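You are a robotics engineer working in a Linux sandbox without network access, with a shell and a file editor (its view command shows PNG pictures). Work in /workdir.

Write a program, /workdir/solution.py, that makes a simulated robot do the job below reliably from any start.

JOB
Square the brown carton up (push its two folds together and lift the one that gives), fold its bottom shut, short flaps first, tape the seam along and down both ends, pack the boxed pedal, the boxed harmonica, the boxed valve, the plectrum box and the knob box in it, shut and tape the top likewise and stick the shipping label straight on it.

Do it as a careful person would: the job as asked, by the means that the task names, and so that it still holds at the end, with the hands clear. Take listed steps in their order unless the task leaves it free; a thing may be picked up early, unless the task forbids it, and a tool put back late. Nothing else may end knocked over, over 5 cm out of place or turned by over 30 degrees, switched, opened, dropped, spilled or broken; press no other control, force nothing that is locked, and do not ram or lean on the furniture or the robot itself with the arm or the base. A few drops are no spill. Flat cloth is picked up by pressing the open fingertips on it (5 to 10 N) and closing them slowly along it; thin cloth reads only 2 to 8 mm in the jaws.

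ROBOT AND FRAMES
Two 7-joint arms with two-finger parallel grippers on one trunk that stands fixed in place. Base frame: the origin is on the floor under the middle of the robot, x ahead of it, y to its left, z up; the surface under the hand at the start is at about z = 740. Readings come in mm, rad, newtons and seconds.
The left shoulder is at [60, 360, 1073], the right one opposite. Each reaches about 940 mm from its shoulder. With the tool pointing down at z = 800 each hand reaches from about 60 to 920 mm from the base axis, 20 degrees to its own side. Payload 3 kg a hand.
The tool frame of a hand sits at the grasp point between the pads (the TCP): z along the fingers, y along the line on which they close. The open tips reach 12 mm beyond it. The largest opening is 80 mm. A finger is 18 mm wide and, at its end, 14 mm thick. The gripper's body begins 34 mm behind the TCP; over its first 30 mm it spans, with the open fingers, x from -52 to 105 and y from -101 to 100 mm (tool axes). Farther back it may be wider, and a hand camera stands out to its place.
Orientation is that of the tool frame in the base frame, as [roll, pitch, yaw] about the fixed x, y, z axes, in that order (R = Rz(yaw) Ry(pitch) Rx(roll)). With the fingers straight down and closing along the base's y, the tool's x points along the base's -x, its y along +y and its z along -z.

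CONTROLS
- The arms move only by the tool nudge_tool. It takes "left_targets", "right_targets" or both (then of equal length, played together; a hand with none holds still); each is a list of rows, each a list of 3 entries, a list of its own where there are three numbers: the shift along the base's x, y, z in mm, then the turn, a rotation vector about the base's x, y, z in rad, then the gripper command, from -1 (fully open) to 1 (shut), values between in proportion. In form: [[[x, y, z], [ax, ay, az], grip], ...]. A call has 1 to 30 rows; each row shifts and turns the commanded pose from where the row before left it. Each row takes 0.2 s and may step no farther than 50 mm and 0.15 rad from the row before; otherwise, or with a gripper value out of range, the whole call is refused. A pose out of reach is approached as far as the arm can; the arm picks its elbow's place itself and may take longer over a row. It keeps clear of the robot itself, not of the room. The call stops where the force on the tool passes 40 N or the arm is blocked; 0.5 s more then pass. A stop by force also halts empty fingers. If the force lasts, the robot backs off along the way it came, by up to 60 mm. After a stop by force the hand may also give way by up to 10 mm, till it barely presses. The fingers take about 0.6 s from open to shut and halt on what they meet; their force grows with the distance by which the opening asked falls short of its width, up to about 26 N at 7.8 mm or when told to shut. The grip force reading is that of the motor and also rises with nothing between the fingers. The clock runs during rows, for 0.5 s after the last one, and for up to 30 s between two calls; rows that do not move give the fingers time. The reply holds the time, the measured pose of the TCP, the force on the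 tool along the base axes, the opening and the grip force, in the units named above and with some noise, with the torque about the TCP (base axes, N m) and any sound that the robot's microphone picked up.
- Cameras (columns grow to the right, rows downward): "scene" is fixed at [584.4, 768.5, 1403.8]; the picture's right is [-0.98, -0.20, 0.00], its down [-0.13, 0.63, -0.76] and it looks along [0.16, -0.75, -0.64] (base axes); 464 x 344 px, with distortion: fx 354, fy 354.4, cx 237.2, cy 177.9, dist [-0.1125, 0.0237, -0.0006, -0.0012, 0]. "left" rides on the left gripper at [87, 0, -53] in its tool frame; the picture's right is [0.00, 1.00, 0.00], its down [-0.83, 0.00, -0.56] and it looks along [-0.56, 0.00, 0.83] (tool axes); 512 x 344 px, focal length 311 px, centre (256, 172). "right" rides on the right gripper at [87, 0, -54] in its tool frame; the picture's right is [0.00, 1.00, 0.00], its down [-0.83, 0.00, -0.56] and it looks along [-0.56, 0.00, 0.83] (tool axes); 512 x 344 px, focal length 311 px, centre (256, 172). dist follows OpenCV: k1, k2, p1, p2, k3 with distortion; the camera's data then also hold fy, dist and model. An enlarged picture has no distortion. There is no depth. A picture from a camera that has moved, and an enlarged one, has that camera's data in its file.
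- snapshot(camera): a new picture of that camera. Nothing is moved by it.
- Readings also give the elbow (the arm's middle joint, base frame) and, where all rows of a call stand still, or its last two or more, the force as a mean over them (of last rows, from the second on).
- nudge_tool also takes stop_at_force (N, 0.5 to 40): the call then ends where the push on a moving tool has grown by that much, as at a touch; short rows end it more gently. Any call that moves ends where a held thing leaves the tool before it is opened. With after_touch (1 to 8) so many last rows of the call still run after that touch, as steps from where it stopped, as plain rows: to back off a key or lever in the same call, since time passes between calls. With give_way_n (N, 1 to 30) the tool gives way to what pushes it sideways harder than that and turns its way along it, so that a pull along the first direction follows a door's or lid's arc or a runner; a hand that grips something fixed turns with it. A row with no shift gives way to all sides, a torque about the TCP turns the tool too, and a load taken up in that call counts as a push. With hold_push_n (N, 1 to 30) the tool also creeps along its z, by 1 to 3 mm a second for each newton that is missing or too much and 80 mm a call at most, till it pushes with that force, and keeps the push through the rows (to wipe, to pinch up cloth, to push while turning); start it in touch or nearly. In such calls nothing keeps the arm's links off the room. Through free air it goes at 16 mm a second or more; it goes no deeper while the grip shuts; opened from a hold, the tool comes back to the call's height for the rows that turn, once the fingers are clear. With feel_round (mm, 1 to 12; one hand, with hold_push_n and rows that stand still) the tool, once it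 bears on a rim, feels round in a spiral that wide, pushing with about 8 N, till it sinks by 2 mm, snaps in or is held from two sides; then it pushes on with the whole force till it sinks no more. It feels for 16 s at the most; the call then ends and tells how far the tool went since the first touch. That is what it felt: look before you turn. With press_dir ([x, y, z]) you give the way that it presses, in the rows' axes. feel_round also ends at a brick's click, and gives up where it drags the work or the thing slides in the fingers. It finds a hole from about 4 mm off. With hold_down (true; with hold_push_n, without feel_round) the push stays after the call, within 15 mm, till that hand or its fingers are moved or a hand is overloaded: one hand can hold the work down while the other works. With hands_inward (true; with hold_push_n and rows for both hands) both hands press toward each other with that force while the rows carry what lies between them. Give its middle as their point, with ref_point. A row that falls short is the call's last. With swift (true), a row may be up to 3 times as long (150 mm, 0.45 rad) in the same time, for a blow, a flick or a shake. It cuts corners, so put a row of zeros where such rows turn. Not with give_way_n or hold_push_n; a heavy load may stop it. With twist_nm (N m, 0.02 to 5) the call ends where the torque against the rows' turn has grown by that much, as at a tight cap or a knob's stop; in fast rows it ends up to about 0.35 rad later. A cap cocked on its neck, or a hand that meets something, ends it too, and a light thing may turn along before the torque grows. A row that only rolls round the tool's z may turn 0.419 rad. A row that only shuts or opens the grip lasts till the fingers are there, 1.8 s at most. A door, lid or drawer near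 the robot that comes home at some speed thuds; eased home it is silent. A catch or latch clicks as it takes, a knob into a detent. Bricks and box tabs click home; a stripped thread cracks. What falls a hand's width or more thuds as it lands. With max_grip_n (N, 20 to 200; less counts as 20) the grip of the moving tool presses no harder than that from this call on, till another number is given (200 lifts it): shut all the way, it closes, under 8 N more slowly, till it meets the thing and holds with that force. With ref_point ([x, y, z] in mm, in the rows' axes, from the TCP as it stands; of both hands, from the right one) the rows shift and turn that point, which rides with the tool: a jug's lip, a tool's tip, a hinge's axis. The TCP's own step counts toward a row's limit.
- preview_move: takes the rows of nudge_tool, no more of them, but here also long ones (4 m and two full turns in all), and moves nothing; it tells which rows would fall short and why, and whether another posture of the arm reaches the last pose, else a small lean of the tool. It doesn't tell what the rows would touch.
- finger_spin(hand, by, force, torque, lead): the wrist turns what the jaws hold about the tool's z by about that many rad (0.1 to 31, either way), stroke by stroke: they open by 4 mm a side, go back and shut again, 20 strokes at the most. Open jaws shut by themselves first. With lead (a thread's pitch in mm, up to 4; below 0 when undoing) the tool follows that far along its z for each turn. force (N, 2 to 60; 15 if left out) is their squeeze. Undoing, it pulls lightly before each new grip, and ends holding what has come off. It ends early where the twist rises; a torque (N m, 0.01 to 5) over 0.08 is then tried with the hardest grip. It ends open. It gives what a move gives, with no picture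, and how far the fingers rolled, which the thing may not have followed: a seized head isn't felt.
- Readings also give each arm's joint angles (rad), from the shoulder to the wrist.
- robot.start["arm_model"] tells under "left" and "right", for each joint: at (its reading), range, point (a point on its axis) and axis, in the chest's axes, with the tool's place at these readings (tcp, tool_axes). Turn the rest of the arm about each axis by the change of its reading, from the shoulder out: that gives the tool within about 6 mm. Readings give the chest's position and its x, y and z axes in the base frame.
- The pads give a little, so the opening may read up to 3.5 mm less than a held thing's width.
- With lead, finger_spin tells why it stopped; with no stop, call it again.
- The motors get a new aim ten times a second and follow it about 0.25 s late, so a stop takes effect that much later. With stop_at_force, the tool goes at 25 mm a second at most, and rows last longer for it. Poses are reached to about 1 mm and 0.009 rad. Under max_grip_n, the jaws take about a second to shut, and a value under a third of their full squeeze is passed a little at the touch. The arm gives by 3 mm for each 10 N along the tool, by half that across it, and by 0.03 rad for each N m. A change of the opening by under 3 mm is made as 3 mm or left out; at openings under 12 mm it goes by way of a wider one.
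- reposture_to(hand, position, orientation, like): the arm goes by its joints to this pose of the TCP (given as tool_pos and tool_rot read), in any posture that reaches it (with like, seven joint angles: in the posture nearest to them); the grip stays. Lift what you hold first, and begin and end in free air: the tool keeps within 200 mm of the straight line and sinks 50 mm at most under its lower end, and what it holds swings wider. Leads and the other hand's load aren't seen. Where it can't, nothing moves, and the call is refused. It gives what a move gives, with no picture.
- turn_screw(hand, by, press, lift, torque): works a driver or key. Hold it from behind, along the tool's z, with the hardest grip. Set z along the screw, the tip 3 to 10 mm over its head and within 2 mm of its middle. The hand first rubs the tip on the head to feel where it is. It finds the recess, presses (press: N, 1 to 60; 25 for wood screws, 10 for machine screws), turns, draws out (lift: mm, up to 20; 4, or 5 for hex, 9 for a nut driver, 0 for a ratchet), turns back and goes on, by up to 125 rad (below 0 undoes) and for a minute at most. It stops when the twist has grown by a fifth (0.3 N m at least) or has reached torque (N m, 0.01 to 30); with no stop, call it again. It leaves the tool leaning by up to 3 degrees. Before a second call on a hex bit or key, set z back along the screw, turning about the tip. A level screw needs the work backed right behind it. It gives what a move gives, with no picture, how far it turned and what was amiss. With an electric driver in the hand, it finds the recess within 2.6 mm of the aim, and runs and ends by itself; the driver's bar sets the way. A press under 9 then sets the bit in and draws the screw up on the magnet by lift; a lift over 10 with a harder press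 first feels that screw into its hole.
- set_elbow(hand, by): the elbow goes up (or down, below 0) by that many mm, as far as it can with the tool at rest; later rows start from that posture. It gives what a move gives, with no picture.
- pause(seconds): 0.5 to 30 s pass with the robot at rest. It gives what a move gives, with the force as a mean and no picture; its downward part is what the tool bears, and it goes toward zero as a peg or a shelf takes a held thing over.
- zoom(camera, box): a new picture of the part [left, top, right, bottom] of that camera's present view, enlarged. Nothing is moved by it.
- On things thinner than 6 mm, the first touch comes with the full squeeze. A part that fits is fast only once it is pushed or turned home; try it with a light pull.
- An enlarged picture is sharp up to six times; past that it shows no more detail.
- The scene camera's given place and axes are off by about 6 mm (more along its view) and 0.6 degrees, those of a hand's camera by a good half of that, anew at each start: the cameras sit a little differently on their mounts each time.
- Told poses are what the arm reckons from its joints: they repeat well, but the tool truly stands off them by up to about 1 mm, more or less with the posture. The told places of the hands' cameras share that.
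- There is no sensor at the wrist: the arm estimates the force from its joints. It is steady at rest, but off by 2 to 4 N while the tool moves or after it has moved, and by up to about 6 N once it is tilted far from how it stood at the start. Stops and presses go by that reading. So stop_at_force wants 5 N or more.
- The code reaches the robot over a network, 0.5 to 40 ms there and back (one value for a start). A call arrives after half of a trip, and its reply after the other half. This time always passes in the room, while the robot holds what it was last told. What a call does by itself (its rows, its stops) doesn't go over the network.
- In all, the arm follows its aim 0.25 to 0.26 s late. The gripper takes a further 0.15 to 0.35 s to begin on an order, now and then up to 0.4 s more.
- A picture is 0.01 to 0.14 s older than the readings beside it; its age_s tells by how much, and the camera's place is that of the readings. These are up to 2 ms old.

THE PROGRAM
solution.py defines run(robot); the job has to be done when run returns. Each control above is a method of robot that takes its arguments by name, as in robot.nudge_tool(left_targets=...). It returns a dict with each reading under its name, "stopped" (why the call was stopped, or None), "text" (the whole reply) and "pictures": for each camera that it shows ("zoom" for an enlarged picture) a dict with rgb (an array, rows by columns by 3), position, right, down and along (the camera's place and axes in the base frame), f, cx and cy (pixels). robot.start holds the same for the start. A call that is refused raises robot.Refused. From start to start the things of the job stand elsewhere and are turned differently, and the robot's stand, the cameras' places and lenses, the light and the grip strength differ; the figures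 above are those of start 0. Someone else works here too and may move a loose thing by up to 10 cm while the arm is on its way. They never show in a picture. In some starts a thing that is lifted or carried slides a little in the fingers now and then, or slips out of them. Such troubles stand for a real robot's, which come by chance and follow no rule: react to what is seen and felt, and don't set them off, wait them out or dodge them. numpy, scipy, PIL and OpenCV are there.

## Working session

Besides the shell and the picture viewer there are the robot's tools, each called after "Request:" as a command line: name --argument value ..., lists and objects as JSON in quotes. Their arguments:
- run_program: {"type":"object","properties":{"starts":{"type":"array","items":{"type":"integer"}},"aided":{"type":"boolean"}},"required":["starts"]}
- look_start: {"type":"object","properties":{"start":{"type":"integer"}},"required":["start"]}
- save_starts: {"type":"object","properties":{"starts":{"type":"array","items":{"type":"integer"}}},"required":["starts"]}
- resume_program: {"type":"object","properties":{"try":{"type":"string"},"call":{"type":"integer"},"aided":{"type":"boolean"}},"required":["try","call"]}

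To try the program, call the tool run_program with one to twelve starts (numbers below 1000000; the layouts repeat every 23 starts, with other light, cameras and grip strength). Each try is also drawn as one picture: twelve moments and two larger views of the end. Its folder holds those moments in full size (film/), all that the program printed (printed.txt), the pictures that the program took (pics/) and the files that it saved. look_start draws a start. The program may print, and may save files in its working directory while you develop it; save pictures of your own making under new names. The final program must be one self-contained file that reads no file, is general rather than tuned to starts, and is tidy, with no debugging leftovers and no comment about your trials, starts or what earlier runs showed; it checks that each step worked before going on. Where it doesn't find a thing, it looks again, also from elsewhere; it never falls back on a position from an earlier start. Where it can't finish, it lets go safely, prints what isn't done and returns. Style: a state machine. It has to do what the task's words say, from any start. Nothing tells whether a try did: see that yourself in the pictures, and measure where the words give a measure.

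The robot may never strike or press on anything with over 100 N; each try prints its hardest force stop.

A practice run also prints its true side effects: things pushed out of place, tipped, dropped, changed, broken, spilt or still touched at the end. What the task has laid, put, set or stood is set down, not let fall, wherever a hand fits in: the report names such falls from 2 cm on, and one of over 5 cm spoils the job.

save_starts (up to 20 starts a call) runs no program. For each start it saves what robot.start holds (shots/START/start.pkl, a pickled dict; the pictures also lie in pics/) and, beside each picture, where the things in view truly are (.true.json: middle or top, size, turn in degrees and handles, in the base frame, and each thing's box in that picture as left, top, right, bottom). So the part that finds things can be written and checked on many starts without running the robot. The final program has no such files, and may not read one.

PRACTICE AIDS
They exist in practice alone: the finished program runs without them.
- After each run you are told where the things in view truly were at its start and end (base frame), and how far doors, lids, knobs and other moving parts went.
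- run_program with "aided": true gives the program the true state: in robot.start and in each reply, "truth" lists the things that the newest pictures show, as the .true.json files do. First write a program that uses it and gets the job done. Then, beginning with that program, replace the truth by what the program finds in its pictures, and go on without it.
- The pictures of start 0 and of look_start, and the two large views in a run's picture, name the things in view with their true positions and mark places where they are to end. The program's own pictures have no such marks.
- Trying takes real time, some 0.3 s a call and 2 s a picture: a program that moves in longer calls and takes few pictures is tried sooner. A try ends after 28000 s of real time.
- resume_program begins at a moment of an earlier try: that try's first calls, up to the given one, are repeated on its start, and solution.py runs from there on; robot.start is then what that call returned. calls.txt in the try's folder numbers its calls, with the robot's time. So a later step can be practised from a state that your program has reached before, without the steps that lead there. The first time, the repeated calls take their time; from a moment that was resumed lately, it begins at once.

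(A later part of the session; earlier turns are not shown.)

View /tmp/a.png

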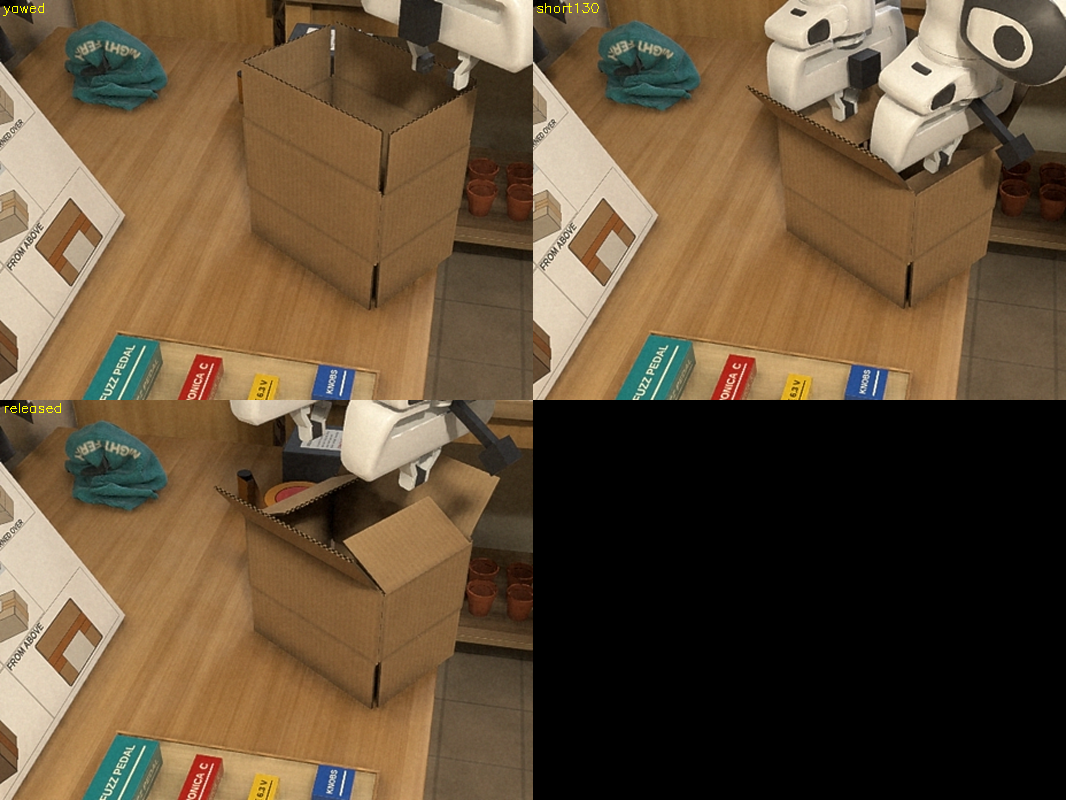

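```bash
cd /workdir; ls; ls dev runs | head -100
```

```text
__pycache__
dev
pics
runs
shots
solution.py
start0
tmp
dev:
e1.py
e10.py
e11.py
e12.py
e13.py
e2.py
e3.py
e4.py
e5.py
e6.py
e7.py
e8.py
e8b.py
e9.py
fake.py
kin.py
lib0.py
lib1.py
lib2.py
m.sh
mk.sh
mont.py
strip.py
tail.py
vis.py

runs:
003_start0
004_start0
005_start0
006_start0
007_start0
008_start0
009_start0
010_start0
011_start0
012_start0
013_start0
014_start0
015_start0
016_start0
017_start0
018_start0
019_start0
020_start0
021_start0
022_start0
023_start0
024_start0
025_start0
026_start0
027_start0
028_start0
029_start0
030_start0
031_start0
032_start0
033_start0
034_start0
```

```bash
cd /workdir/dev; cat m.sh lib1.py lib2.py tail.py; echo ------; cat e13.py
```

```text
#!/bin/bash
# m.sh exp.py [state.pkl]  : build dev solution and dry-run it
cd /workdir; cat dev/lib1.py $(ls dev/lib2.py 2>/dev/null) $1 dev/tail.py > solution.py; python3 -m py_compile solution.py && [ -n "$2" ] && python3 dev/fake.py $2 $3
exit 0
import math, pickle, time
import numpy as np, cv2
from scipy.spatial.transform import Rotation as Rot
np.set_printoptions(precision=1, suppress=True, linewidth=200)
DOWN = np.diag([-1., 1., -1.])
X, Y, Z = np.eye(3)
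HANDS = ('left', 'right')
def V(*a): return np.array(a, float)
def unit(v):
    v = np.asarray(v, float); return v / np.linalg.norm(v)
def rot(axis, deg): return Rot.from_rotvec(unit(axis) * math.radians(deg)).as_matrix()
def sind(a): return math.sin(math.radians(a))
def cosd(a): return math.cos(math.radians(a))
def frame(z, y=None, x=None):
    z = unit(z)
    if y is not None:
        x = unit(np.cross(y, z)); y = np.cross(z, x)
    else:
        y = unit(np.cross(z, x)); x = np.cross(y, z)
    return np.column_stack([x, y, z])
def grip_of(mm): return float(np.clip(1 - mm / 40., -1, 1))
def split(h, R):
    z = R[:, 2]; ax = np.cross(-Z, z); n = np.linalg.norm(ax)
    sw = ax / n * math.atan2(n, -z[2]) if n > 1e-9 else np.zeros(3)
    T = Rot.from_rotvec(-sw).as_matrix() @ R @ DOWN; mid = -1.45 if h == 'left' else 1.45
    return np.r_[sw, (math.atan2(T[1, 0], T[0, 0]) - mid + math.pi) % (2 * math.pi) - math.pi + mid]
def turn_path(h, R, Q, k):
    if np.linalg.norm(Rot.from_matrix(Q @ R.T).as_rotvec()) < .5:
        rv = Rot.from_matrix(Q @ R.T).as_rotvec(); return [Rot.from_rotvec(rv * j / k).as_matrix() @ R for j in range(k + 1)]
    return [Rot.from_rotvec(v[:3]).as_matrix() @ Rot.from_rotvec(v[3] * Z).as_matrix() @ DOWN for v in np.linspace(split(h, R), split(h, Q), k + 1)]
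def swing_len(h, R, Q):
    Rs = turn_path(h, R, Q, 8); return 8 * max(np.linalg.norm(Rot.from_matrix(b @ a.T).as_rotvec()) for a, b in zip(Rs, Rs[1:]))
class Bot:
    def __init__(s, robot):
        Bot.me = s; s.r = robot; s.last = robot.start; s.calls = 0; s.strict = True
        s.g = {h: 1.0 if robot.start[h + '_finger_force'] > 8 else grip_of(robot.start[h + '_opening']) for h in HANDS}
        s.truth = {}; s.note(robot.start); s.cmd = {}
        for h in HANDS: s.sync(h)
    def sync(s, h): s.cmd[h] = (s.pos(h), s.R(h))
    def note(s, rep):
        for t in rep.get('truth') or []: s.truth[t['name']] = t
        if 'left_tool_pos' in rep: s.last = rep
        return rep
    def pos(s, h): return V(*s.last[h + '_tool_pos'])
    def R(s, h): return Rot.from_euler('xyz', s.last[h + '_tool_rot']).as_matrix()
    def F(s, h): return V(*s.last[h + '_force'])
    def at(s, h): return s.cmd[h][0].copy()
    def legs(s, h, wps, step, turn):
        p, R = s.cmd[h]; out = []
        for w in wps:
            q = p if w[0] is None else V(*w[0]); Q = R if len(w) < 2 or w[1] is None else w[1]
            if len(w) > 2 and w[2] is not None: s.g[h] = grip_of(w[2])
            k = max(1, math.ceil(np.linalg.norm(q - p) / step), math.ceil(1.02 * swing_len(h, R, Q) / turn))
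            out.append((p, R, q, Q, s.g[h], k)); p, R = q, Q
        s.cmd[h] = (p, R)
        return out
    def go(s, left=None, right=None, step=45, turn=0.14, tail=0, say=False, **kw):
        plan = {h: s.legs(h, w if isinstance(w, list) else [w], step, turn) for h, w in (('left', left), ('right', right)) if w is not None}
        rows = {h: [] for h in plan}
        m = max(len(v) for v in plan.values())
        for h in plan: plan[h] += [(*s.cmd[h], *s.cmd[h], s.g[h], 1)] * (m - len(plan[h]))
        for i in range(m):
            k = max(plan[h][i][5] for h in plan)
            for h in plan:
                p, R, q, Q, g, _ = plan[h][i]; Rs = turn_path(h, R, Q, k)
                rows[h] += [[((q - p) / k).tolist(), Rot.from_matrix(Rs[j + 1] @ Rs[j].T).as_rotvec().tolist(), g] for j in range(k)]
        for h in rows: rows[h] += [[[0, 0, 0], [0, 0, 0], s.g[h]]] * tail
        for a in range(0, len(next(iter(rows.values()))), 30):
            rep = s.note(s.r.nudge_tool(**{h + '_targets': rows[h][a:a + 30] for h in rows}, **kw))
            if rep['stopped']:
                for h in plan: s.sync(h)
                break
        if 'hold_push_n' in kw or 'give_way_n' in kw:
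            for h in plan: s.sync(h)
        off = max(np.linalg.norm(s.pos(h) - s.at(h)) for h in plan)
        if say or off > 8 or (rep['stopped'] and 'as was asked' not in rep['stopped']): s.show(list(plan), rep)
        if s.strict and any(np.linalg.norm(s.pos(h) - s.at(h)) > 6 + 0.8 * np.linalg.norm(s.F(h)) for h in plan): raise RuntimeError([l for l in rep['text'].split('\n') if not l.startswith(('left_', 'right_', 'chest'))])
        if rep['stopped'] and 'as was asked' not in rep['stopped'] and s.strict: raise RuntimeError(rep['stopped'])
        return rep
    def by(s, h, d, **kw): return s.go(**{h: (s.at(h) + d,)}, **kw)
    def grip(s, h, mm, **kw): return s.go(**{h: (None, None, mm)}, **kw)
    def show(s, hs, rep=None):
        rep = rep or s.last
        print('t%.0f' % rep['time_s'], *['%s p%s e%.0f F%s o%.1f' % (h[0], s.pos(h).round(), np.linalg.norm(s.pos(h) - s.at(h)), s.F(h).round(), rep[h + '_opening']) for h in hs], (rep['stopped'] or '')[:90], *[l for l in rep['text'].split('\n') if l.split(':')[0] not in rep][:2])
    def snap(s, cam, name=None, box=None):
        rep = s.note(s.r.snapshot(camera=cam) if box is None else s.r.zoom(camera=cam, box=box))
        p = rep['pictures'][cam if box is None else 'zoom']
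        if name:
            cv2.imwrite(name + '.png', upright(p)[:, :, ::-1]); pickle.dump((p, rep.get('truth')), open(name + '.pkl', 'wb'))
        return p
def cam_pose(eye, target, up_hint):
    a = unit(V(*target) - V(*eye)); r = unit(np.cross(up_hint, a)); d = np.cross(a, r)
    C = np.column_stack([r, d, a]); T = np.column_stack([[0, 1, 0], [-.826, 0, -.5636], [-.5636, 0, .826]])
    R = Rot.from_matrix(C @ T.T).as_matrix()
    return V(*eye) - R @ V(87, 0, -53.5), R
def angles(b):
    return {n.replace('brown carton ', ''): t['now'] for n, t in b.truth.items() if 'now' in t}
def report(b, name=None, cam='scene', box=(110, 70, 330, 250)):
    b.truth = {}
    b.snap(cam, name, list(box) if box and cam == 'scene' else None); c = b.truth.get('brown carton')
    print('>', name, 't%.0f' % b.last['time_s'], c and ([int(v) for v in c['centre']], c['yaw'], c['tilt']), ' '.join('%s=%.0f' % (''.join(w[0] for w in k.split()[:2]), v) for k, v in sorted(angles(b).items()) if abs(v) > .5))
def upright(p):
    k = int(np.argmax([-p['down'][2], p['right'][2], p['down'][2], -p['right'][2]]))
    return np.ascontiguousarray(np.rot90(p['rgb'], k))
def _repost(s, h, p, R, like=(0, 0.1, 0, 2.1, 0, 0.9, 0)):
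    s.note(s.r.reposture_to(hand=h, position=[float(v) for v in p], orientation=Rot.from_matrix(R).as_euler('xyz').tolist(), like=list(like))); s.sync(h)
    s.cmd[h] = (V(*p), R)
Bot.repost = _repost
def parts(b):
    for n, t in b.truth.items():
        if 'carton' in n: print(n[13:], *['%s=%s' % (k[:3], v) for k, v in t.items() if k not in ('name', 'box', 'moves', 'shut_open', 'handles')])
def ang(b, name):
    b.truth = {}
    for c in ('left', 'right'): b.snap(c)
    t = dict(b.truth); b.snap('scene', name, [110, 70, 330, 250]); c = b.truth.get('brown carton')
    print('>', name, 't%.0f' % b.last['time_s'], c and ([int(v) for v in c['centre']], c['yaw'], c['tilt']), ' '.join('%s=%.0f' % (''.join(w[0] for w in k.split()[:2]), v) for k, v in sorted(angles(b).items()) if abs(v) > .5))
def both(seq): return {h: [w[h] for w in seq] for h in HANDS}
SG = (('left', 1), ('right', -1))
def reach(h, p, R):
    d = V(60, 360 if h == 'left' else -360, 1073) - (p - 207 * R[:, 2]); a = d @ R[:, 2]
    return math.hypot(a, math.sqrt(d @ d - a * a) - 88)
def lean(h, p, R, *rest):
    ax = np.cross(V(*p) - V(60, 360 if h == 'left' else -360, 0), Z)
    for t in range(0, 40):
        if reach(h, p, rot(ax, t) @ R) < 692: break
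    return (p, rot(ax, t) @ R) + rest
_run = run
def run(robot):
    try: _run(robot)
    except RuntimeError as e: print('ERR', str(e)[:400])
    finally:
        b = Bot.me; st = {k: v for k, v in b.last.items() if k != 'pictures'}; st['truth'] = list(b.truth.values()); pickle.dump(st, open('end.pkl', 'wb'))
------
def run(robot):
    b = Bot(robot); psi = 35
    c0 = V(699.5, -14.5, 0); c1 = V(678, -15, 0)
    T = V(-cosd(psi), sind(psi), 0); M = V(sind(psi), cosd(psi), 0)
    def pinch(k, dz=0): return c0 + (c1 - c0) * k + rot(Z, (90 - psi) * k) @ V(0, 111.75, 968 + dz), rot(Z, (90 - psi) * k) @ DOWN
    b.go(left=[pinch(0, 70) + (40,), pinch(0)], step=30); b.grip('left', 0, tail=3)
    b.go(left=[pinch(0, 8)] + [pinch(k, 12) for k in np.linspace(0, 1, 10)] + [pinch(1, 0)], step=10, say=True)
    b.grip('left', 30, tail=3); b.by('left', 70 * Z); ang(b, 'yawed'); parts(b)
    def side(s, t, r, d, half, z):
        """point at radius r on a flap bent inward by t, d outside of it"""
        return c1 + s * (half - r * sind(t) + d * cosd(t)) + (z + r * cosd(t) + d * sind(t)) * Z
    def splay(t, up=0): return {h: lean(h, side(s * M, t, 62, -2, 76.7, 917) - 9 * s * M + (12 + up) * Z, frame(-Z - s * M * .12, x=s * M), 0) for h, s in SG}
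    b.go(left=(V(700, 150, 1060), frame(-Z, x=M), 0), right=(V(620, -180, 1060), frame(-Z, x=-M), 0))
    b.go(**splay(4, 50)); b.go(**splay(4))
    b.go(**both([splay(t) for t in range(-10, -81, -10)]), step=8, say=True); ang(b, 'splay')
    b.go(**splay(-60, 80), step=20); ang(b, 'released')
    def short(t, r=55, up=0): return {h: lean(h, side(s * T, t, r, 2, 111.75, 913) + (12 + up) * Z + s * T * (9 if t < 90 else -9 if t > 90 else 0), frame(-Z - s * T * .1, x=s * T), 0) for h, s in SG}
    b.go(**short(-10, up=50)); b.go(**short(-10))
    b.go(**both([short(t, 55 - max(0, t - 40) * .4) for t in range(0, 101, 10)]), step=6, say=True); ang(b, 'short100')
    for t in (115, 130):
        b.go(**short(t, 31), step=4, say=True); ang(b, 'short%d' % t)
    b.go(**short(130, 31, 110), step=15); ang(b, 'released')
```

```bash
cd /workdir/dev; cat fake.py; echo -----; cat kin.py; echo -----; cat e6.py; echo ----; cat e7.py; echo ----; cat e10.py; echo ----; cat e8.py e8b.py e9.py; cat ../runs/034_start0/printed.txt
```

```text
"""dry run: python3 dev/fake.py state.pkl  -> runs solution.py on a kinematic stand-in"""
import sys, pickle, os, runpy, numpy as np
sys.path.insert(0, '/workdir/dev'); import kin
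from scipy.spatial.transform import Rotation as Rot
class Fake:
    class Refused(Exception): pass
    def __init__(s, st):
        s.start = st; s.q = {h: np.array(st[h + '_joint angles']) for h in ('left', 'right')}; s.n = 0; s.t = 0
        s.cmd = {h: kin.fk(h, s.q[h])[:2] for h in s.q}; s.open = {h: st[h + '_opening'] for h in s.q}; s.truth = st.get('truth') or []
    def rep(s, stopped=None):
        s.n += 1; r = dict(time_s=s.t, stopped=stopped, text='', truth=s.truth)
        for h in s.q:
            p, R = s.cmd[h]
            r.update({h + '_tool_pos': p.tolist(), h + '_tool_rot': Rot.from_matrix(R).as_euler('xyz').tolist(), h + '_force': [0, 0, 0], h + '_wrist_torque': [0, 0, 0], h + '_opening': s.open[h], h + '_finger_force': 0, h + '_joint angles': s.q[h].round(2).tolist()})
        return r
    def nudge_tool(s, left_targets=None, right_targets=None, **kw):
        worst = {}
        def flag(k, bad, msg):
            if bad > 1 and bad > worst.get(k, (0,))[0]: worst[k] = (bad, 'call %d %s' % (s.n + 1, msg))
        for i in range(len(left_targets or right_targets)):
            for h, rows in (('left', left_targets), ('right', right_targets)):
                if not rows: continue
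                d, rv, g = rows[i]
                p, R = s.cmd[h]; s.cmd[h] = (p + d, Rot.from_rotvec(rv).as_matrix() @ R); s.open[h] = 40 * (1 - g)
                s.q[h], e, a = kin.ik(h, *s.cmd[h], s.q[h]); pt = kin.fk(h, s.q[h])[3]; sw = np.linalg.norm(pt[4] - pt[0])
                lo, hi = np.array(kin._M[h]['range']).T; m = np.minimum(s.q[h] - lo, hi - s.q[h]).min()
                flag(h, max(e, a, (sw - 700) / 5, (0.08 - m) * 20), '%s at %s: err %.0f mm %.0f deg SW %.0f q %s' % (h, s.cmd[h][0].round(), e, a, sw, s.q[h].round(1)))
            c = {h: kin.cloud(h, s.q[h], s.open[h]) for h in s.q}; g = kin.gap(c['left'], c['right'])
            flag('gap', 20 - g, 'hands gap %.0f at %s %s' % (g, s.cmd['left'][0].round(), s.cmd['right'][0].round()))
        for w in worst.values():
            s.warn = getattr(s, 'warn', 0) + 1
            if s.warn < 9: print('!!', w[1])
        s.t += .5 + .2 * len(left_targets or right_targets)
        return s.rep('as was asked' if 'stop_at_force' in kw else None)
    def reposture_to(s, hand, position, orientation, like=None):
        s.cmd[hand] = (np.array(position), Rot.from_euler('xyz', orientation).as_matrix())
        s.q[hand], e, a = kin.ik(hand, *s.cmd[hand], like, it=100)
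        if e > 1: print('!! reposture', hand, e, a)
        return s.rep()
    def pause(s, seconds): s.t += seconds; return s.rep()
    def snapshot(s, camera, key=None):
        r = s.rep(); r['pictures'] = {key or camera: pickle.load(open('/workdir/shots/0/start.pkl', 'rb'))['pictures'][camera]}; return r
    def zoom(s, camera, box): return s.snapshot(camera, 'zoom')
if __name__ == '__main__':
    st = pickle.load(open(sys.argv[1], 'rb')); os.makedirs('/tmp/dry', exist_ok=True); os.chdir('/tmp/dry')
    import builtins; real = builtins.print
    if len(sys.argv) < 3: builtins.print = lambda *a, **k: real(*a, **k) if a and a[0] == '!!' else None
    f = Fake(st); runpy.run_path('/workdir/solution.py')['run'](f); real('dry run ok', f.n, 'calls', round(f.t), 's')
-----
import pickle, numpy as np
from scipy.spatial.transform import Rotation as Rot
_M = pickle.load(open('/workdir/shots/0/start.pkl', 'rb'))['arm_model']
CH = np.array([0, 0, 1073.])
def _rod(a, t):
    K = np.array([[0, -a[2], a[1]], [a[2], 0, -a[0]], [-a[1], a[0], 0]]); return np.eye(3) + np.sin(t) * K + (1 - np.cos(t)) * K @ K
def fk(h, q):
    m = _M[h]; R = np.eye(3); t = np.zeros(3); ax = []; pt = []
    for i in range(7):
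        a = np.array(m['axis'][i]); a /= np.linalg.norm(a); p = np.array(m['point'][i])
        ax.append(R @ a); pt.append(R @ p + t + CH)
        r = _rod(a, q[i] - m['at'][i]); t = R @ (p - r @ p) + t; R = R @ r
    return R @ m['tcp'] + t + CH, R @ np.array(m['tool_axes']).T, np.array(ax), np.array(pt)
def q0(h): return np.array(_M[h]['at'])
def ik(h, p, R, q=None, it=40):
    q = q0(h) if q is None else np.array(q, float); lo, hi = np.array(_M[h]['range']).T
    for _ in range(it):
        p1, R1, ax, pt = fk(h, q)
        e = np.r_[(p - p1) / 300, Rot.from_matrix(R @ R1.T).as_rotvec()]
        if np.linalg.norm(e) < 1e-3: break
        J = np.vstack([np.cross(ax, p1 - pt).T / 300, ax.T]); w = np.ones(7)
        for _ in range(3):
            Jw = J * w; dq = w * (Jw.T @ np.linalg.solve(Jw @ Jw.T + 1e-3 * np.eye(6), e))
            bad = ((q + dq < lo) & (q <= lo + 1e-6)) | ((q + dq > hi) & (q >= hi - 1e-6))
            if not bad.any(): break
            w[bad] = 0
        q = np.clip(q + dq * min(1, .3 / (np.abs(dq).max() + 1e-9)), lo, hi); q[3] = max(q[3], .5)
    p1, R1, ax, pt = fk(h, q)
    return q, np.linalg.norm(p - p1), np.degrees(np.linalg.norm(Rot.from_matrix(R @ R1.T).as_rotvec()))
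def path(h, poses, q=None, say=True):
    q = q0(h) if q is None else q; ok = True
    for n, (p, R) in enumerate(poses):
        p0, R0 = fk(h, q)[:2]; rv = Rot.from_matrix(R @ R0.T).as_rotvec(); k = int(max(1, np.linalg.norm(p - p0) / 60, np.linalg.norm(rv) / .2)); worst = 0
        for i in range(1, k + 1):
            q, e, a = ik(h, p0 + (p - p0) * i / k, Rot.from_rotvec(rv * i / k).as_matrix() @ R0, q); worst = max(worst, e, a)
        pt = fk(h, q)[3]; ok &= worst < 1.5
        if say: print(h[0], n, np.round(p), 'err %.0f/%.0f worst %.0f' % (e, a, worst), 'SW %.0f' % np.linalg.norm(pt[4] - pt[0]), 'q', ' '.join('%.1f' % v for v in q), 'W', pt[4].round())
    return q, ok
def _grid(x, y, z, d=20):
    return np.array(np.meshgrid(*[np.linspace(a, b, max(2, int((b - a) / d) + 1)) for a, b in (x, y, z)])).reshape(3, -1).T
_BODY = np.vstack([_grid((-20, 20), (-101, 101), (-75, -34)), _grid((-30, 30), (-95, 95), (-100, -70)), _grid((-52, -29), (-17, 17), (-86, -48)), _grid((30, 105), (-20, 20), (-86, -52))])
def cloud(h, q, opening=80):
    """points with radii of hand, wrist, forearm"""
    p, R, ax, pt = fk(h, q); o = opening / 2
    fing = np.vstack([_grid((-9, 9), (s * o, s * (o + 14))[::s], (-34, 12), 12) for s in (1, -1)])
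    P = [np.vstack([_BODY, fing]) @ R.T + p]; r = [np.zeros(len(P[0]))]
    z = R[:, 2]; F = p - 207 * z; W = pt[4]
    for a, b, rad, n in ((p - 140 * z, p - 240 * z, 46, 5), (F, W, 50, 3), (W - ax[5] * 50, W + ax[5] * 50, 52, 3), (W, pt[3], 60, 10)):
        P.append(np.linspace(a, b, n)); r.append(np.full(n, rad))
    return np.vstack(P), np.concatenate(r)
def gap(a, b):
    return (np.linalg.norm(a[0][:, None] - b[0][None], axis=2) - a[1][:, None] - b[1][None]).min()
-----
def run(robot):
    b = Bot(robot)
    c = b.truth['brown carton']; o = V(c['centre'][0], c['centre'][1], 740)
    Q = rot(Z, c['yaw'] + 90); A, B = Q @ Y, Q @ X
    P = lambda a, bb, z: o + a * A + bb * B + z * Z
    RL = rot(B, -8) @ frame(-Z, x=A)
    RR = rot(A, -15) @ frame(-Z, x=-A)
    b.go(left=(P(127, 0, 120), RL, 40), right=(P(-277, -20, 120), RR, 0))
    b.go(left=(P(127, 0, 15),), right=(P(-277, -20, 17),), step=25)
    b.go(left=(P(117 - 12, 0, 15),), right=(P(-269 + 14, -20, 17),), step=2.5, say=True)
    def arc(t, pre=0): return P(-269 + pre + 150 * (1 - cosd(t)), -20, 17 + 150 * (sind(t) - .035))
    b.go(right=(arc(10, 14),), step=2)
    ts = (15, 20, 25, 30, 40, 50, 60); pre = (10, 6, 3, 1, 0, 0, 0)
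    b.go(right=[(arc(t, k),) for t, k in zip(ts, pre)], left=[(P(118 - k, 0, 15),) for k in pre], step=8, say=True)
    report(b, 's60')
    b.go(right=[(arc(t, k),) for t, k in ((50, 0), (40, 0), (30, -3), (20, -10))], step=10)
    b.go(left=(P(135, 0, 150),))
    report(b, 'rel')
    RP = rot(A, -60) @ frame(-Z, x=-B)
    b.go(left=[(P(60, -200, 150), frame(-Z, x=-B), 0), (P(-40, -170, 80), RP), (P(-40, -150, 30),), (P(-40, -118, 24),)], say=True)
    b.by('left', -20 * Z, step=3, stop_at_force=6, say=True)
    b.by('left', -5 * Z, step=3, say=True)
    for ts in (range(30, 91, 10), (100, 110, 120)):
        b.go(right=[(arc(t),) for t in ts], step=10, say=True); report(b, 'o%d' % ts[-1])
    b.go(right=[(arc(t),) for t in (110, 100, 90, 80, 70)], step=10); b.by('right', -30 * A + 60 * Z)
    report(b, 'rel120'); robot.pause(seconds=10); report(b, 'later')
----
def run(robot):
    b = Bot(robot)
    o = V(738, 47, 740)
    Q = rot(Z, 3); A, B = Q @ Y, Q @ X
    P = lambda a, bb, z: o + a * A + bb * B + z * Z
    def arc(t, pre=0): return P(-269 + pre + 150 * (1 - cosd(t)), -10, 17 + 150 * (sind(t) - .035))
    def cycle(top, wait, name):
        b.go(right=[(arc(50, -20) + 40 * Z,), (arc(50, -10),)])
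        b.go(right=[(arc(t),) for t in range(60, top + 1, 10)], step=20, say=True)
        if wait: robot.pause(seconds=wait)
        b.go(right=[(arc(t),) for t in range(top - 10, 59, -10)], step=20); b.by('right', -30 * A + 60 * Z)
        report(b, name)
    cycle(120, 0, 'again')
    cycle(120, 20, 'dwell')
    RR = rot(B, 50) @ frame(-Z, x=-A)
    def arc2(t, r=140, d=7):
        return P(-110, -10, 3.5) + r * (-cosd(t) * A + sind(t) * Z) + (d + 8) * (-sind(t) * A - cosd(t) * Z)
    for top in (140, 160):
        b.go(right=[(arc2(45) - 30 * A + 60 * Z, frame(-Z, x=-A)), (arc2(45),)])
        b.go(right=[(arc2(t), rot(B, max(0, (t - 80)) * .5) @ frame(-Z, x=-A)) for t in range(60, top + 1, 10)], step=20, say=True)
        report(b, 'top%d' % top)
        b.go(right=[(arc2(t), rot(B, max(0, (t - 80)) * .5) @ frame(-Z, x=-A)) for t in range(top - 10, 59, -10)], step=20); b.by('right', -30 * A + 60 * Z)
        report(b, 'rel%d' % top)
----
def hands(c, T, half, gap, u0, phi=12, op=60):
    out = {}
    for h, s in (('left', 1), ('right', -1)):
        u = V(sind(u0), 0, -cosd(u0)); d = -s * Y * cosd(phi) + u * sind(phi)
        out[h] = (c + T @ (s * Y * (half + 12 * cosd(phi) + 9 * sind(phi) + gap)), T @ frame(d, x=-u), op)
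    return out
def run(robot):
    b = Bot(robot); I = np.eye(3)
    o = V(743.5, 70, 740); Q = rot(Z, 7); g = -4.5; H = 113.5
    c = o + 100 * Z
    b.go(**hands(c + 130 * Z, Q, H, 20, 10, op=55)); b.go(**hands(c, Q, H, 12, 10, op=55), step=25)
    b.go(**hands(c, Q, H, g, 10, op=55), step=4, tail=2)
    b.go(**hands(c + 10 * Z, Q, H, g, 10, op=55), step=5)
    c = V(715, -15, 840)
    b.go(**hands(c + 10 * Z, I, H, g, 10, op=55), step=15); b.go(**hands(c, I, H, g, 10, op=55), step=5)
    b.go(**hands(c, I, H, 12, 10, op=55), step=10); report(b, 'moved')
    c = c + 5 * Z
    b.go(**hands(c, I, H, 12, 45), say=True)
    b.go(**hands(c, I, H, g, 45), step=4, tail=2, say=True)
    c1 = V(725, -15, 740 + 125.5); c2 = V(725, -15, 920)
    b.go(**hands(c2, I, H, g, 45), step=10, say=True); report(b, 'mid')
    for k in range(1, 4):
        b.go(**hands(c2, rot(Y, 30 * k), H, g, 45), step=20, turn=.07, say=True); report(b, 't%d' % k)
    b.go(**hands(c1, rot(Y, 90), H, g, 45), step=8, say=True)
    b.go(**hands(c1, rot(Y, 90), H, 25, 45), step=6, say=True); report(b, 'down')
    b.go(**hands(c1 + 200 * Z, rot(Y, 90), H, 60, 45)); b.go(left=(V(520, 330, 1050), DOWN), right=(V(520, -330, 1050), DOWN)); report(b, 'free')
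    parts(b)
----
def see(b, name, target, half=70):
    p = b.cam; d = V(*target) - p['position']; u = p['cx'] + p['f'] * (d @ p['right']) / (d @ p['along']); v = p['cy'] + p['f'] * (d @ p['down']) / (d @ p['along'])
    u = np.clip(u, half, 512 - half); v = np.clip(v, half * .67, 344 - half * .67)
    b.truth = {}; b.snap('left', name, [int(u - half), int(v - half * .67), int(u + half), int(v + half * .67)])
    g = b.truth.get('red tape gun'); R = b.R('right')
    c = g and (R.T @ (V(*g['centre']) - b.pos('right')))
    print(name, 'F', b.F('right'), 'T', b.last['right_wrist_torque'], 'o', b.last['right_opening'], c, g and (g['yaw'], g['tilt']), [n for n in b.truth if 'tape' in n and 'gun' not in n])
    return c
def run(robot):
    b = Bot(robot)
    RG = rot(Y, -17) @ DOWN
    b.go(right=[((700, -307, 860), RG, 50), ((728, -307, 770),)], step=30); b.go(left=cam_pose((630, -20, 900), (750, -290, 800), X))
    b.cam = b.snap('left')
    b.grip('right', 0, tail=4); c0 = see(b, 'g0', (770, -290, 770), 200)
    b.by('right', 90 * Z, step=15); c1 = see(b, 'g1', (770, -290, 850), 200)
    b.snap('right', 'own')
    delta = 17 + math.degrees(math.atan2(c1[2], -c1[0]) - math.atan2(c0[2], -c0[0])); print('delta', delta)
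    G = rot(Y, delta)      # gun axes h, n, m in the tool frame
    roller = c1 - G @ V(141.5, 50.5, 0); print(G, roller)
    def gunpose(p, alpha):
        R = rot(Y, alpha - 90) @ frame(Y, x=Z) @ G.T
        return V(*p) - R @ roller, R
    b.by('right', 60 * Z)
    b.go(right=gunpose((770, -290, 800), 90), step=30, say=True); see(b, 'g2', (770, -290, 820), 150)
    print(b.last['right_joint angles'])
    b.go(right=gunpose((770, -290, 760), 90), step=30)
    b.by('right', -20 * Z, step=3, stop_at_force=6, say=True)
    print('roller', b.pos('right') + b.R('right') @ roller)
    b.by('right', -2 * Z, tail=2); see(b, 'g3', (770, -290, 760))
    for i, d in enumerate((15, 25, 60)):
        b.by('right', -d * X, step=5); see(b, 'g%d' % (4 + i), (740, -290, 760), 120)
    b.by('right', 30 * Z, step=5); see(b, 'g7', (730, -290, 760), 120)
def see(b, name, target, half=70):
    p = b.cam; d = V(*target) - p['position']; u = p['cx'] + p['f'] * (d @ p['right']) / (d @ p['along']); v = p['cy'] + p['f'] * (d @ p['down']) / (d @ p['along'])
    u = np.clip(u, half, 512 - half); v = np.clip(v, half * .67, 344 - half * .67)
    b.truth = {}; b.snap('left', name, [int(u - half), int(v - half * .67), int(u + half), int(v + half * .67)])
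    g = b.truth.get('red tape gun'); R = b.R('right')
    c = g and (R.T @ (V(*g['centre']) - b.pos('right')))
    print(name, 'F', b.F('right'), 'T', b.last['right_wrist_torque'], 'o', b.last['right_opening'], c, g and (g['yaw'], g['tilt']), [n for n in b.truth if 'tape' in n and 'gun' not in n])
    return c
def run(robot):
    b = Bot(robot)
    b.cam = b.snap('left'); delta = 17.4; c1 = V(-39.5, 18.2, 13.4)
    G = rot(Y, delta)      # gun axes h, n, m in the tool frame
    roller = c1 - G @ V(141.5, 50.5, 0); print(G, roller)
    def gunpose(p, alpha):
        R = rot(Y, alpha - 90) @ frame(Y, x=Z) @ G.T
        return V(*p) - R @ roller, R
    b.by('right', 210 * Z); b.go(right=gunpose((770, -290, 890), 90))
    b.go(right=gunpose((770, -290, 800), 90), step=30, say=True); see(b, 'g2', (770, -290, 820), 150)
    print(b.last['right_joint angles'])
    b.go(right=gunpose((770, -290, 760), 90), step=30)
    b.by('right', -20 * Z, step=3, stop_at_force=6, say=True)
    print('roller', b.pos('right') + b.R('right') @ roller)
    b.by('right', -2 * Z, tail=2); see(b, 'g3', (770, -290, 760))
    for i, d in enumerate((15, 25, 60)):
        b.by('right', -d * X, step=5); see(b, 'g%d' % (4 + i), (740, -290, 760), 120)
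    b.by('right', 30 * Z, step=5); see(b, 'g7', (730, -290, 760), 120)
def see(b, name, target, half=70):
    p = b.cam; d = V(*target) - p['position']; u = p['cx'] + p['f'] * (d @ p['right']) / (d @ p['along']); v = p['cy'] + p['f'] * (d @ p['down']) / (d @ p['along'])
    u = np.clip(u, half, 512 - half); v = np.clip(v, half * .67, 344 - half * .67)
    b.truth = {}; b.snap('left', name, [int(u - half), int(v - half * .67), int(u + half), int(v + half * .67)])
    g = b.truth.get('red tape gun'); R = b.R('right')
    c = g and (R.T @ (V(*g['centre']) - b.pos('right')))
    print(name, 'F', b.F('right'), 'T', b.last['right_wrist_torque'], c, [n for n in b.truth if 'tape' in n and 'gun' not in n], b.truth.get('brown carton back wall', {}).get('centre'))
    return c
def run(robot):
    b = Bot(robot); b.strict = False
    delta = 17.4; G = rot(Y, delta); roller = V(-174.5, -32.3, 55.7)
    def gunpose(p, alpha):
        R = rot(Y, alpha - 90) @ frame(Y, x=Z) @ G.T
        return V(*p) - R @ roller, R
    b.go(left=[cam_pose((650, 200, 930), (720, 0, 760), X), cam_pose((640, 300, 930), (720, 79, 760), X)])
    b.cam = b.snap('left')
    b.go(right=[gunpose((770, -290, 820), 60), gunpose((750, 79, 820), 60)])
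    for n, (x, al, dz) in enumerate(((750, 70, 9), (750, 30, 5))):
        b.go(right=gunpose((x, 79, 772), al), step=30)
        b.by('right', -20 * Z, step=3, stop_at_force=6)
        b.by('right', -dz * Z, tail=10); see(b, 'a%d' % n, (x, 79, 760))
        b.by('right', -50 * X, step=3); see(b, 'b%d' % n, (x - 20, 79, 760))
        b.by('right', 30 * Z, step=5); see(b, 'c%d' % n, (x - 20, 79, 760))
    b.go(right=[gunpose((680, -130, 800), 60), gunpose((660, -130, 800), 100)], left=[cam_pose((650, 200, 930), (720, 0, 760), X), cam_pose((620, 110, 880), (680, -120, 760), X)])
    b.cam = b.snap('left')
    for n, (x, al, dz) in enumerate(((660, 120, 5), (660, 137, 5)), 2):
        b.go(right=gunpose((x, -130, 776), al), step=30)
        b.by('right', -20 * Z, step=3, stop_at_force=6)
        b.by('right', -dz * Z, tail=10); see(b, 'a%d' % n, (x, -130, 760))
        b.by('right', -25 * X, step=3); see(b, 'b%d' % n, (x - 10, -130, 760))
        b.by('right', 30 * Z, step=5); see(b, 'c%d' % n, (x - 10, -130, 760))
t159 l p[587.  49. 968.] e1 F[ 2. -2.  3.] o3.2 
> yawed t161 ([636, -75, 866], -34.0, 90) bw=91 lw=89 rw=89
 cen=[636.0, -75.0, 866.0] siz=[220.0, 101.0, 4.0] yaw=-34.0 til=90 foo=[816.0, 917.0]
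inside top=[679.0, -11.0, 911.0] siz=[208.0, 138.0] yaw=-34.0
left bottom flap cen=[587.0, 50.0, 951.0] axi=[0.57, 0.82, 0.0] piv=[587.0, 50.0, 913.0] now=0.1
front bottom flap cen=[636.0, -75.0, 955.0] axi=[-0.83, 0.55, 0.0] piv=[636.0, -75.0, 917.0] now=0.0
back bottom flap cen=[724.0, 51.0, 955.0] axi=[0.83, -0.55, 0.0] piv=[724.0, 51.0, 917.0] now=0.0
left wall cen=[587.0, 50.0, 866.0] axi=[0.0, 0.0, 1.0] piv=[632.0, 111.0, 866.0] now=88.6
back wall cen=[724.0, 51.0, 866.0] axi=[0.0, 0.0, 1.0] piv=[815.0, -11.0, 866.0] now=91.4
right bottom flap cen=[773.0, -74.0, 951.0] axi=[-0.57, -0.82, 0.0] piv=[773.0, -74.0, 913.0] now=-0.0
left top flap cen=[587.0, 50.0, 782.0] axi=[-0.57, -0.82, 0.0] piv=[587.0, 50.0, 820.0] now=-0.0
right wall cen=[773.0, -73.0, 866.0] axi=[0.0, 0.0, 1.0] piv=[729.0, -134.0, 866.0] now=88.6
t173 l p[751.  90. 945.] e3 F[ 0. -2.  6.] o0.0 r p[ 604. -120.  945.] e4 F[-1.  3.  4.] o0.0 
> splay t173 ([635, -76, 866], -34.0, 90) bb=-78 bw=91 fb=-78 ft=1 lw=89 rw=89
> released t174 ([635, -77, 866], -34.0, 90) bb=-37 bt=1 bw=91 fb=-38 lw=89 rw=89
t184 l p[618.  27. 925.] e4 F[-1.  2.  7.] o0.0 r p[739. -58. 926.] e5 F[ 1. -3.  6.] o0.0 
> short100 t184 ([634, -76, 866], -34.0, 90) bb=-37 bw=92 fb=-38 ft=1 lb=96 lw=88 rb=95 rw=88
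t185 l p[617.  28. 918.] e4 F[ 1. -0.  7.] o0.0 r p[739. -58. 918.] e4 F[-1. -1.  7.] o0.0 
> short115 t185 ([634, -76, 866], -34.0, 90) bb=-37 bw=92 fb=-38 ft=1 lb=110 lw=88 rb=110 rw=88
t186 l p[615.  29. 911.] e4 F[ 6. -2.  5.] o0.0 r p[742. -60. 911.] e5 F[-3.  1.  6.] o0.0 
> short130 t186 ([634, -76, 866], -34.0, 90) bb=-37 bw=92 fb=-40 ft=1 lb=123 lw=88 rb=124 rw=88
> released t188 ([633, -76, 866], -34.0, 90) bb=-37 bw=92 fb=-38 lb=63 lw=88 rb=63 rw=88
```

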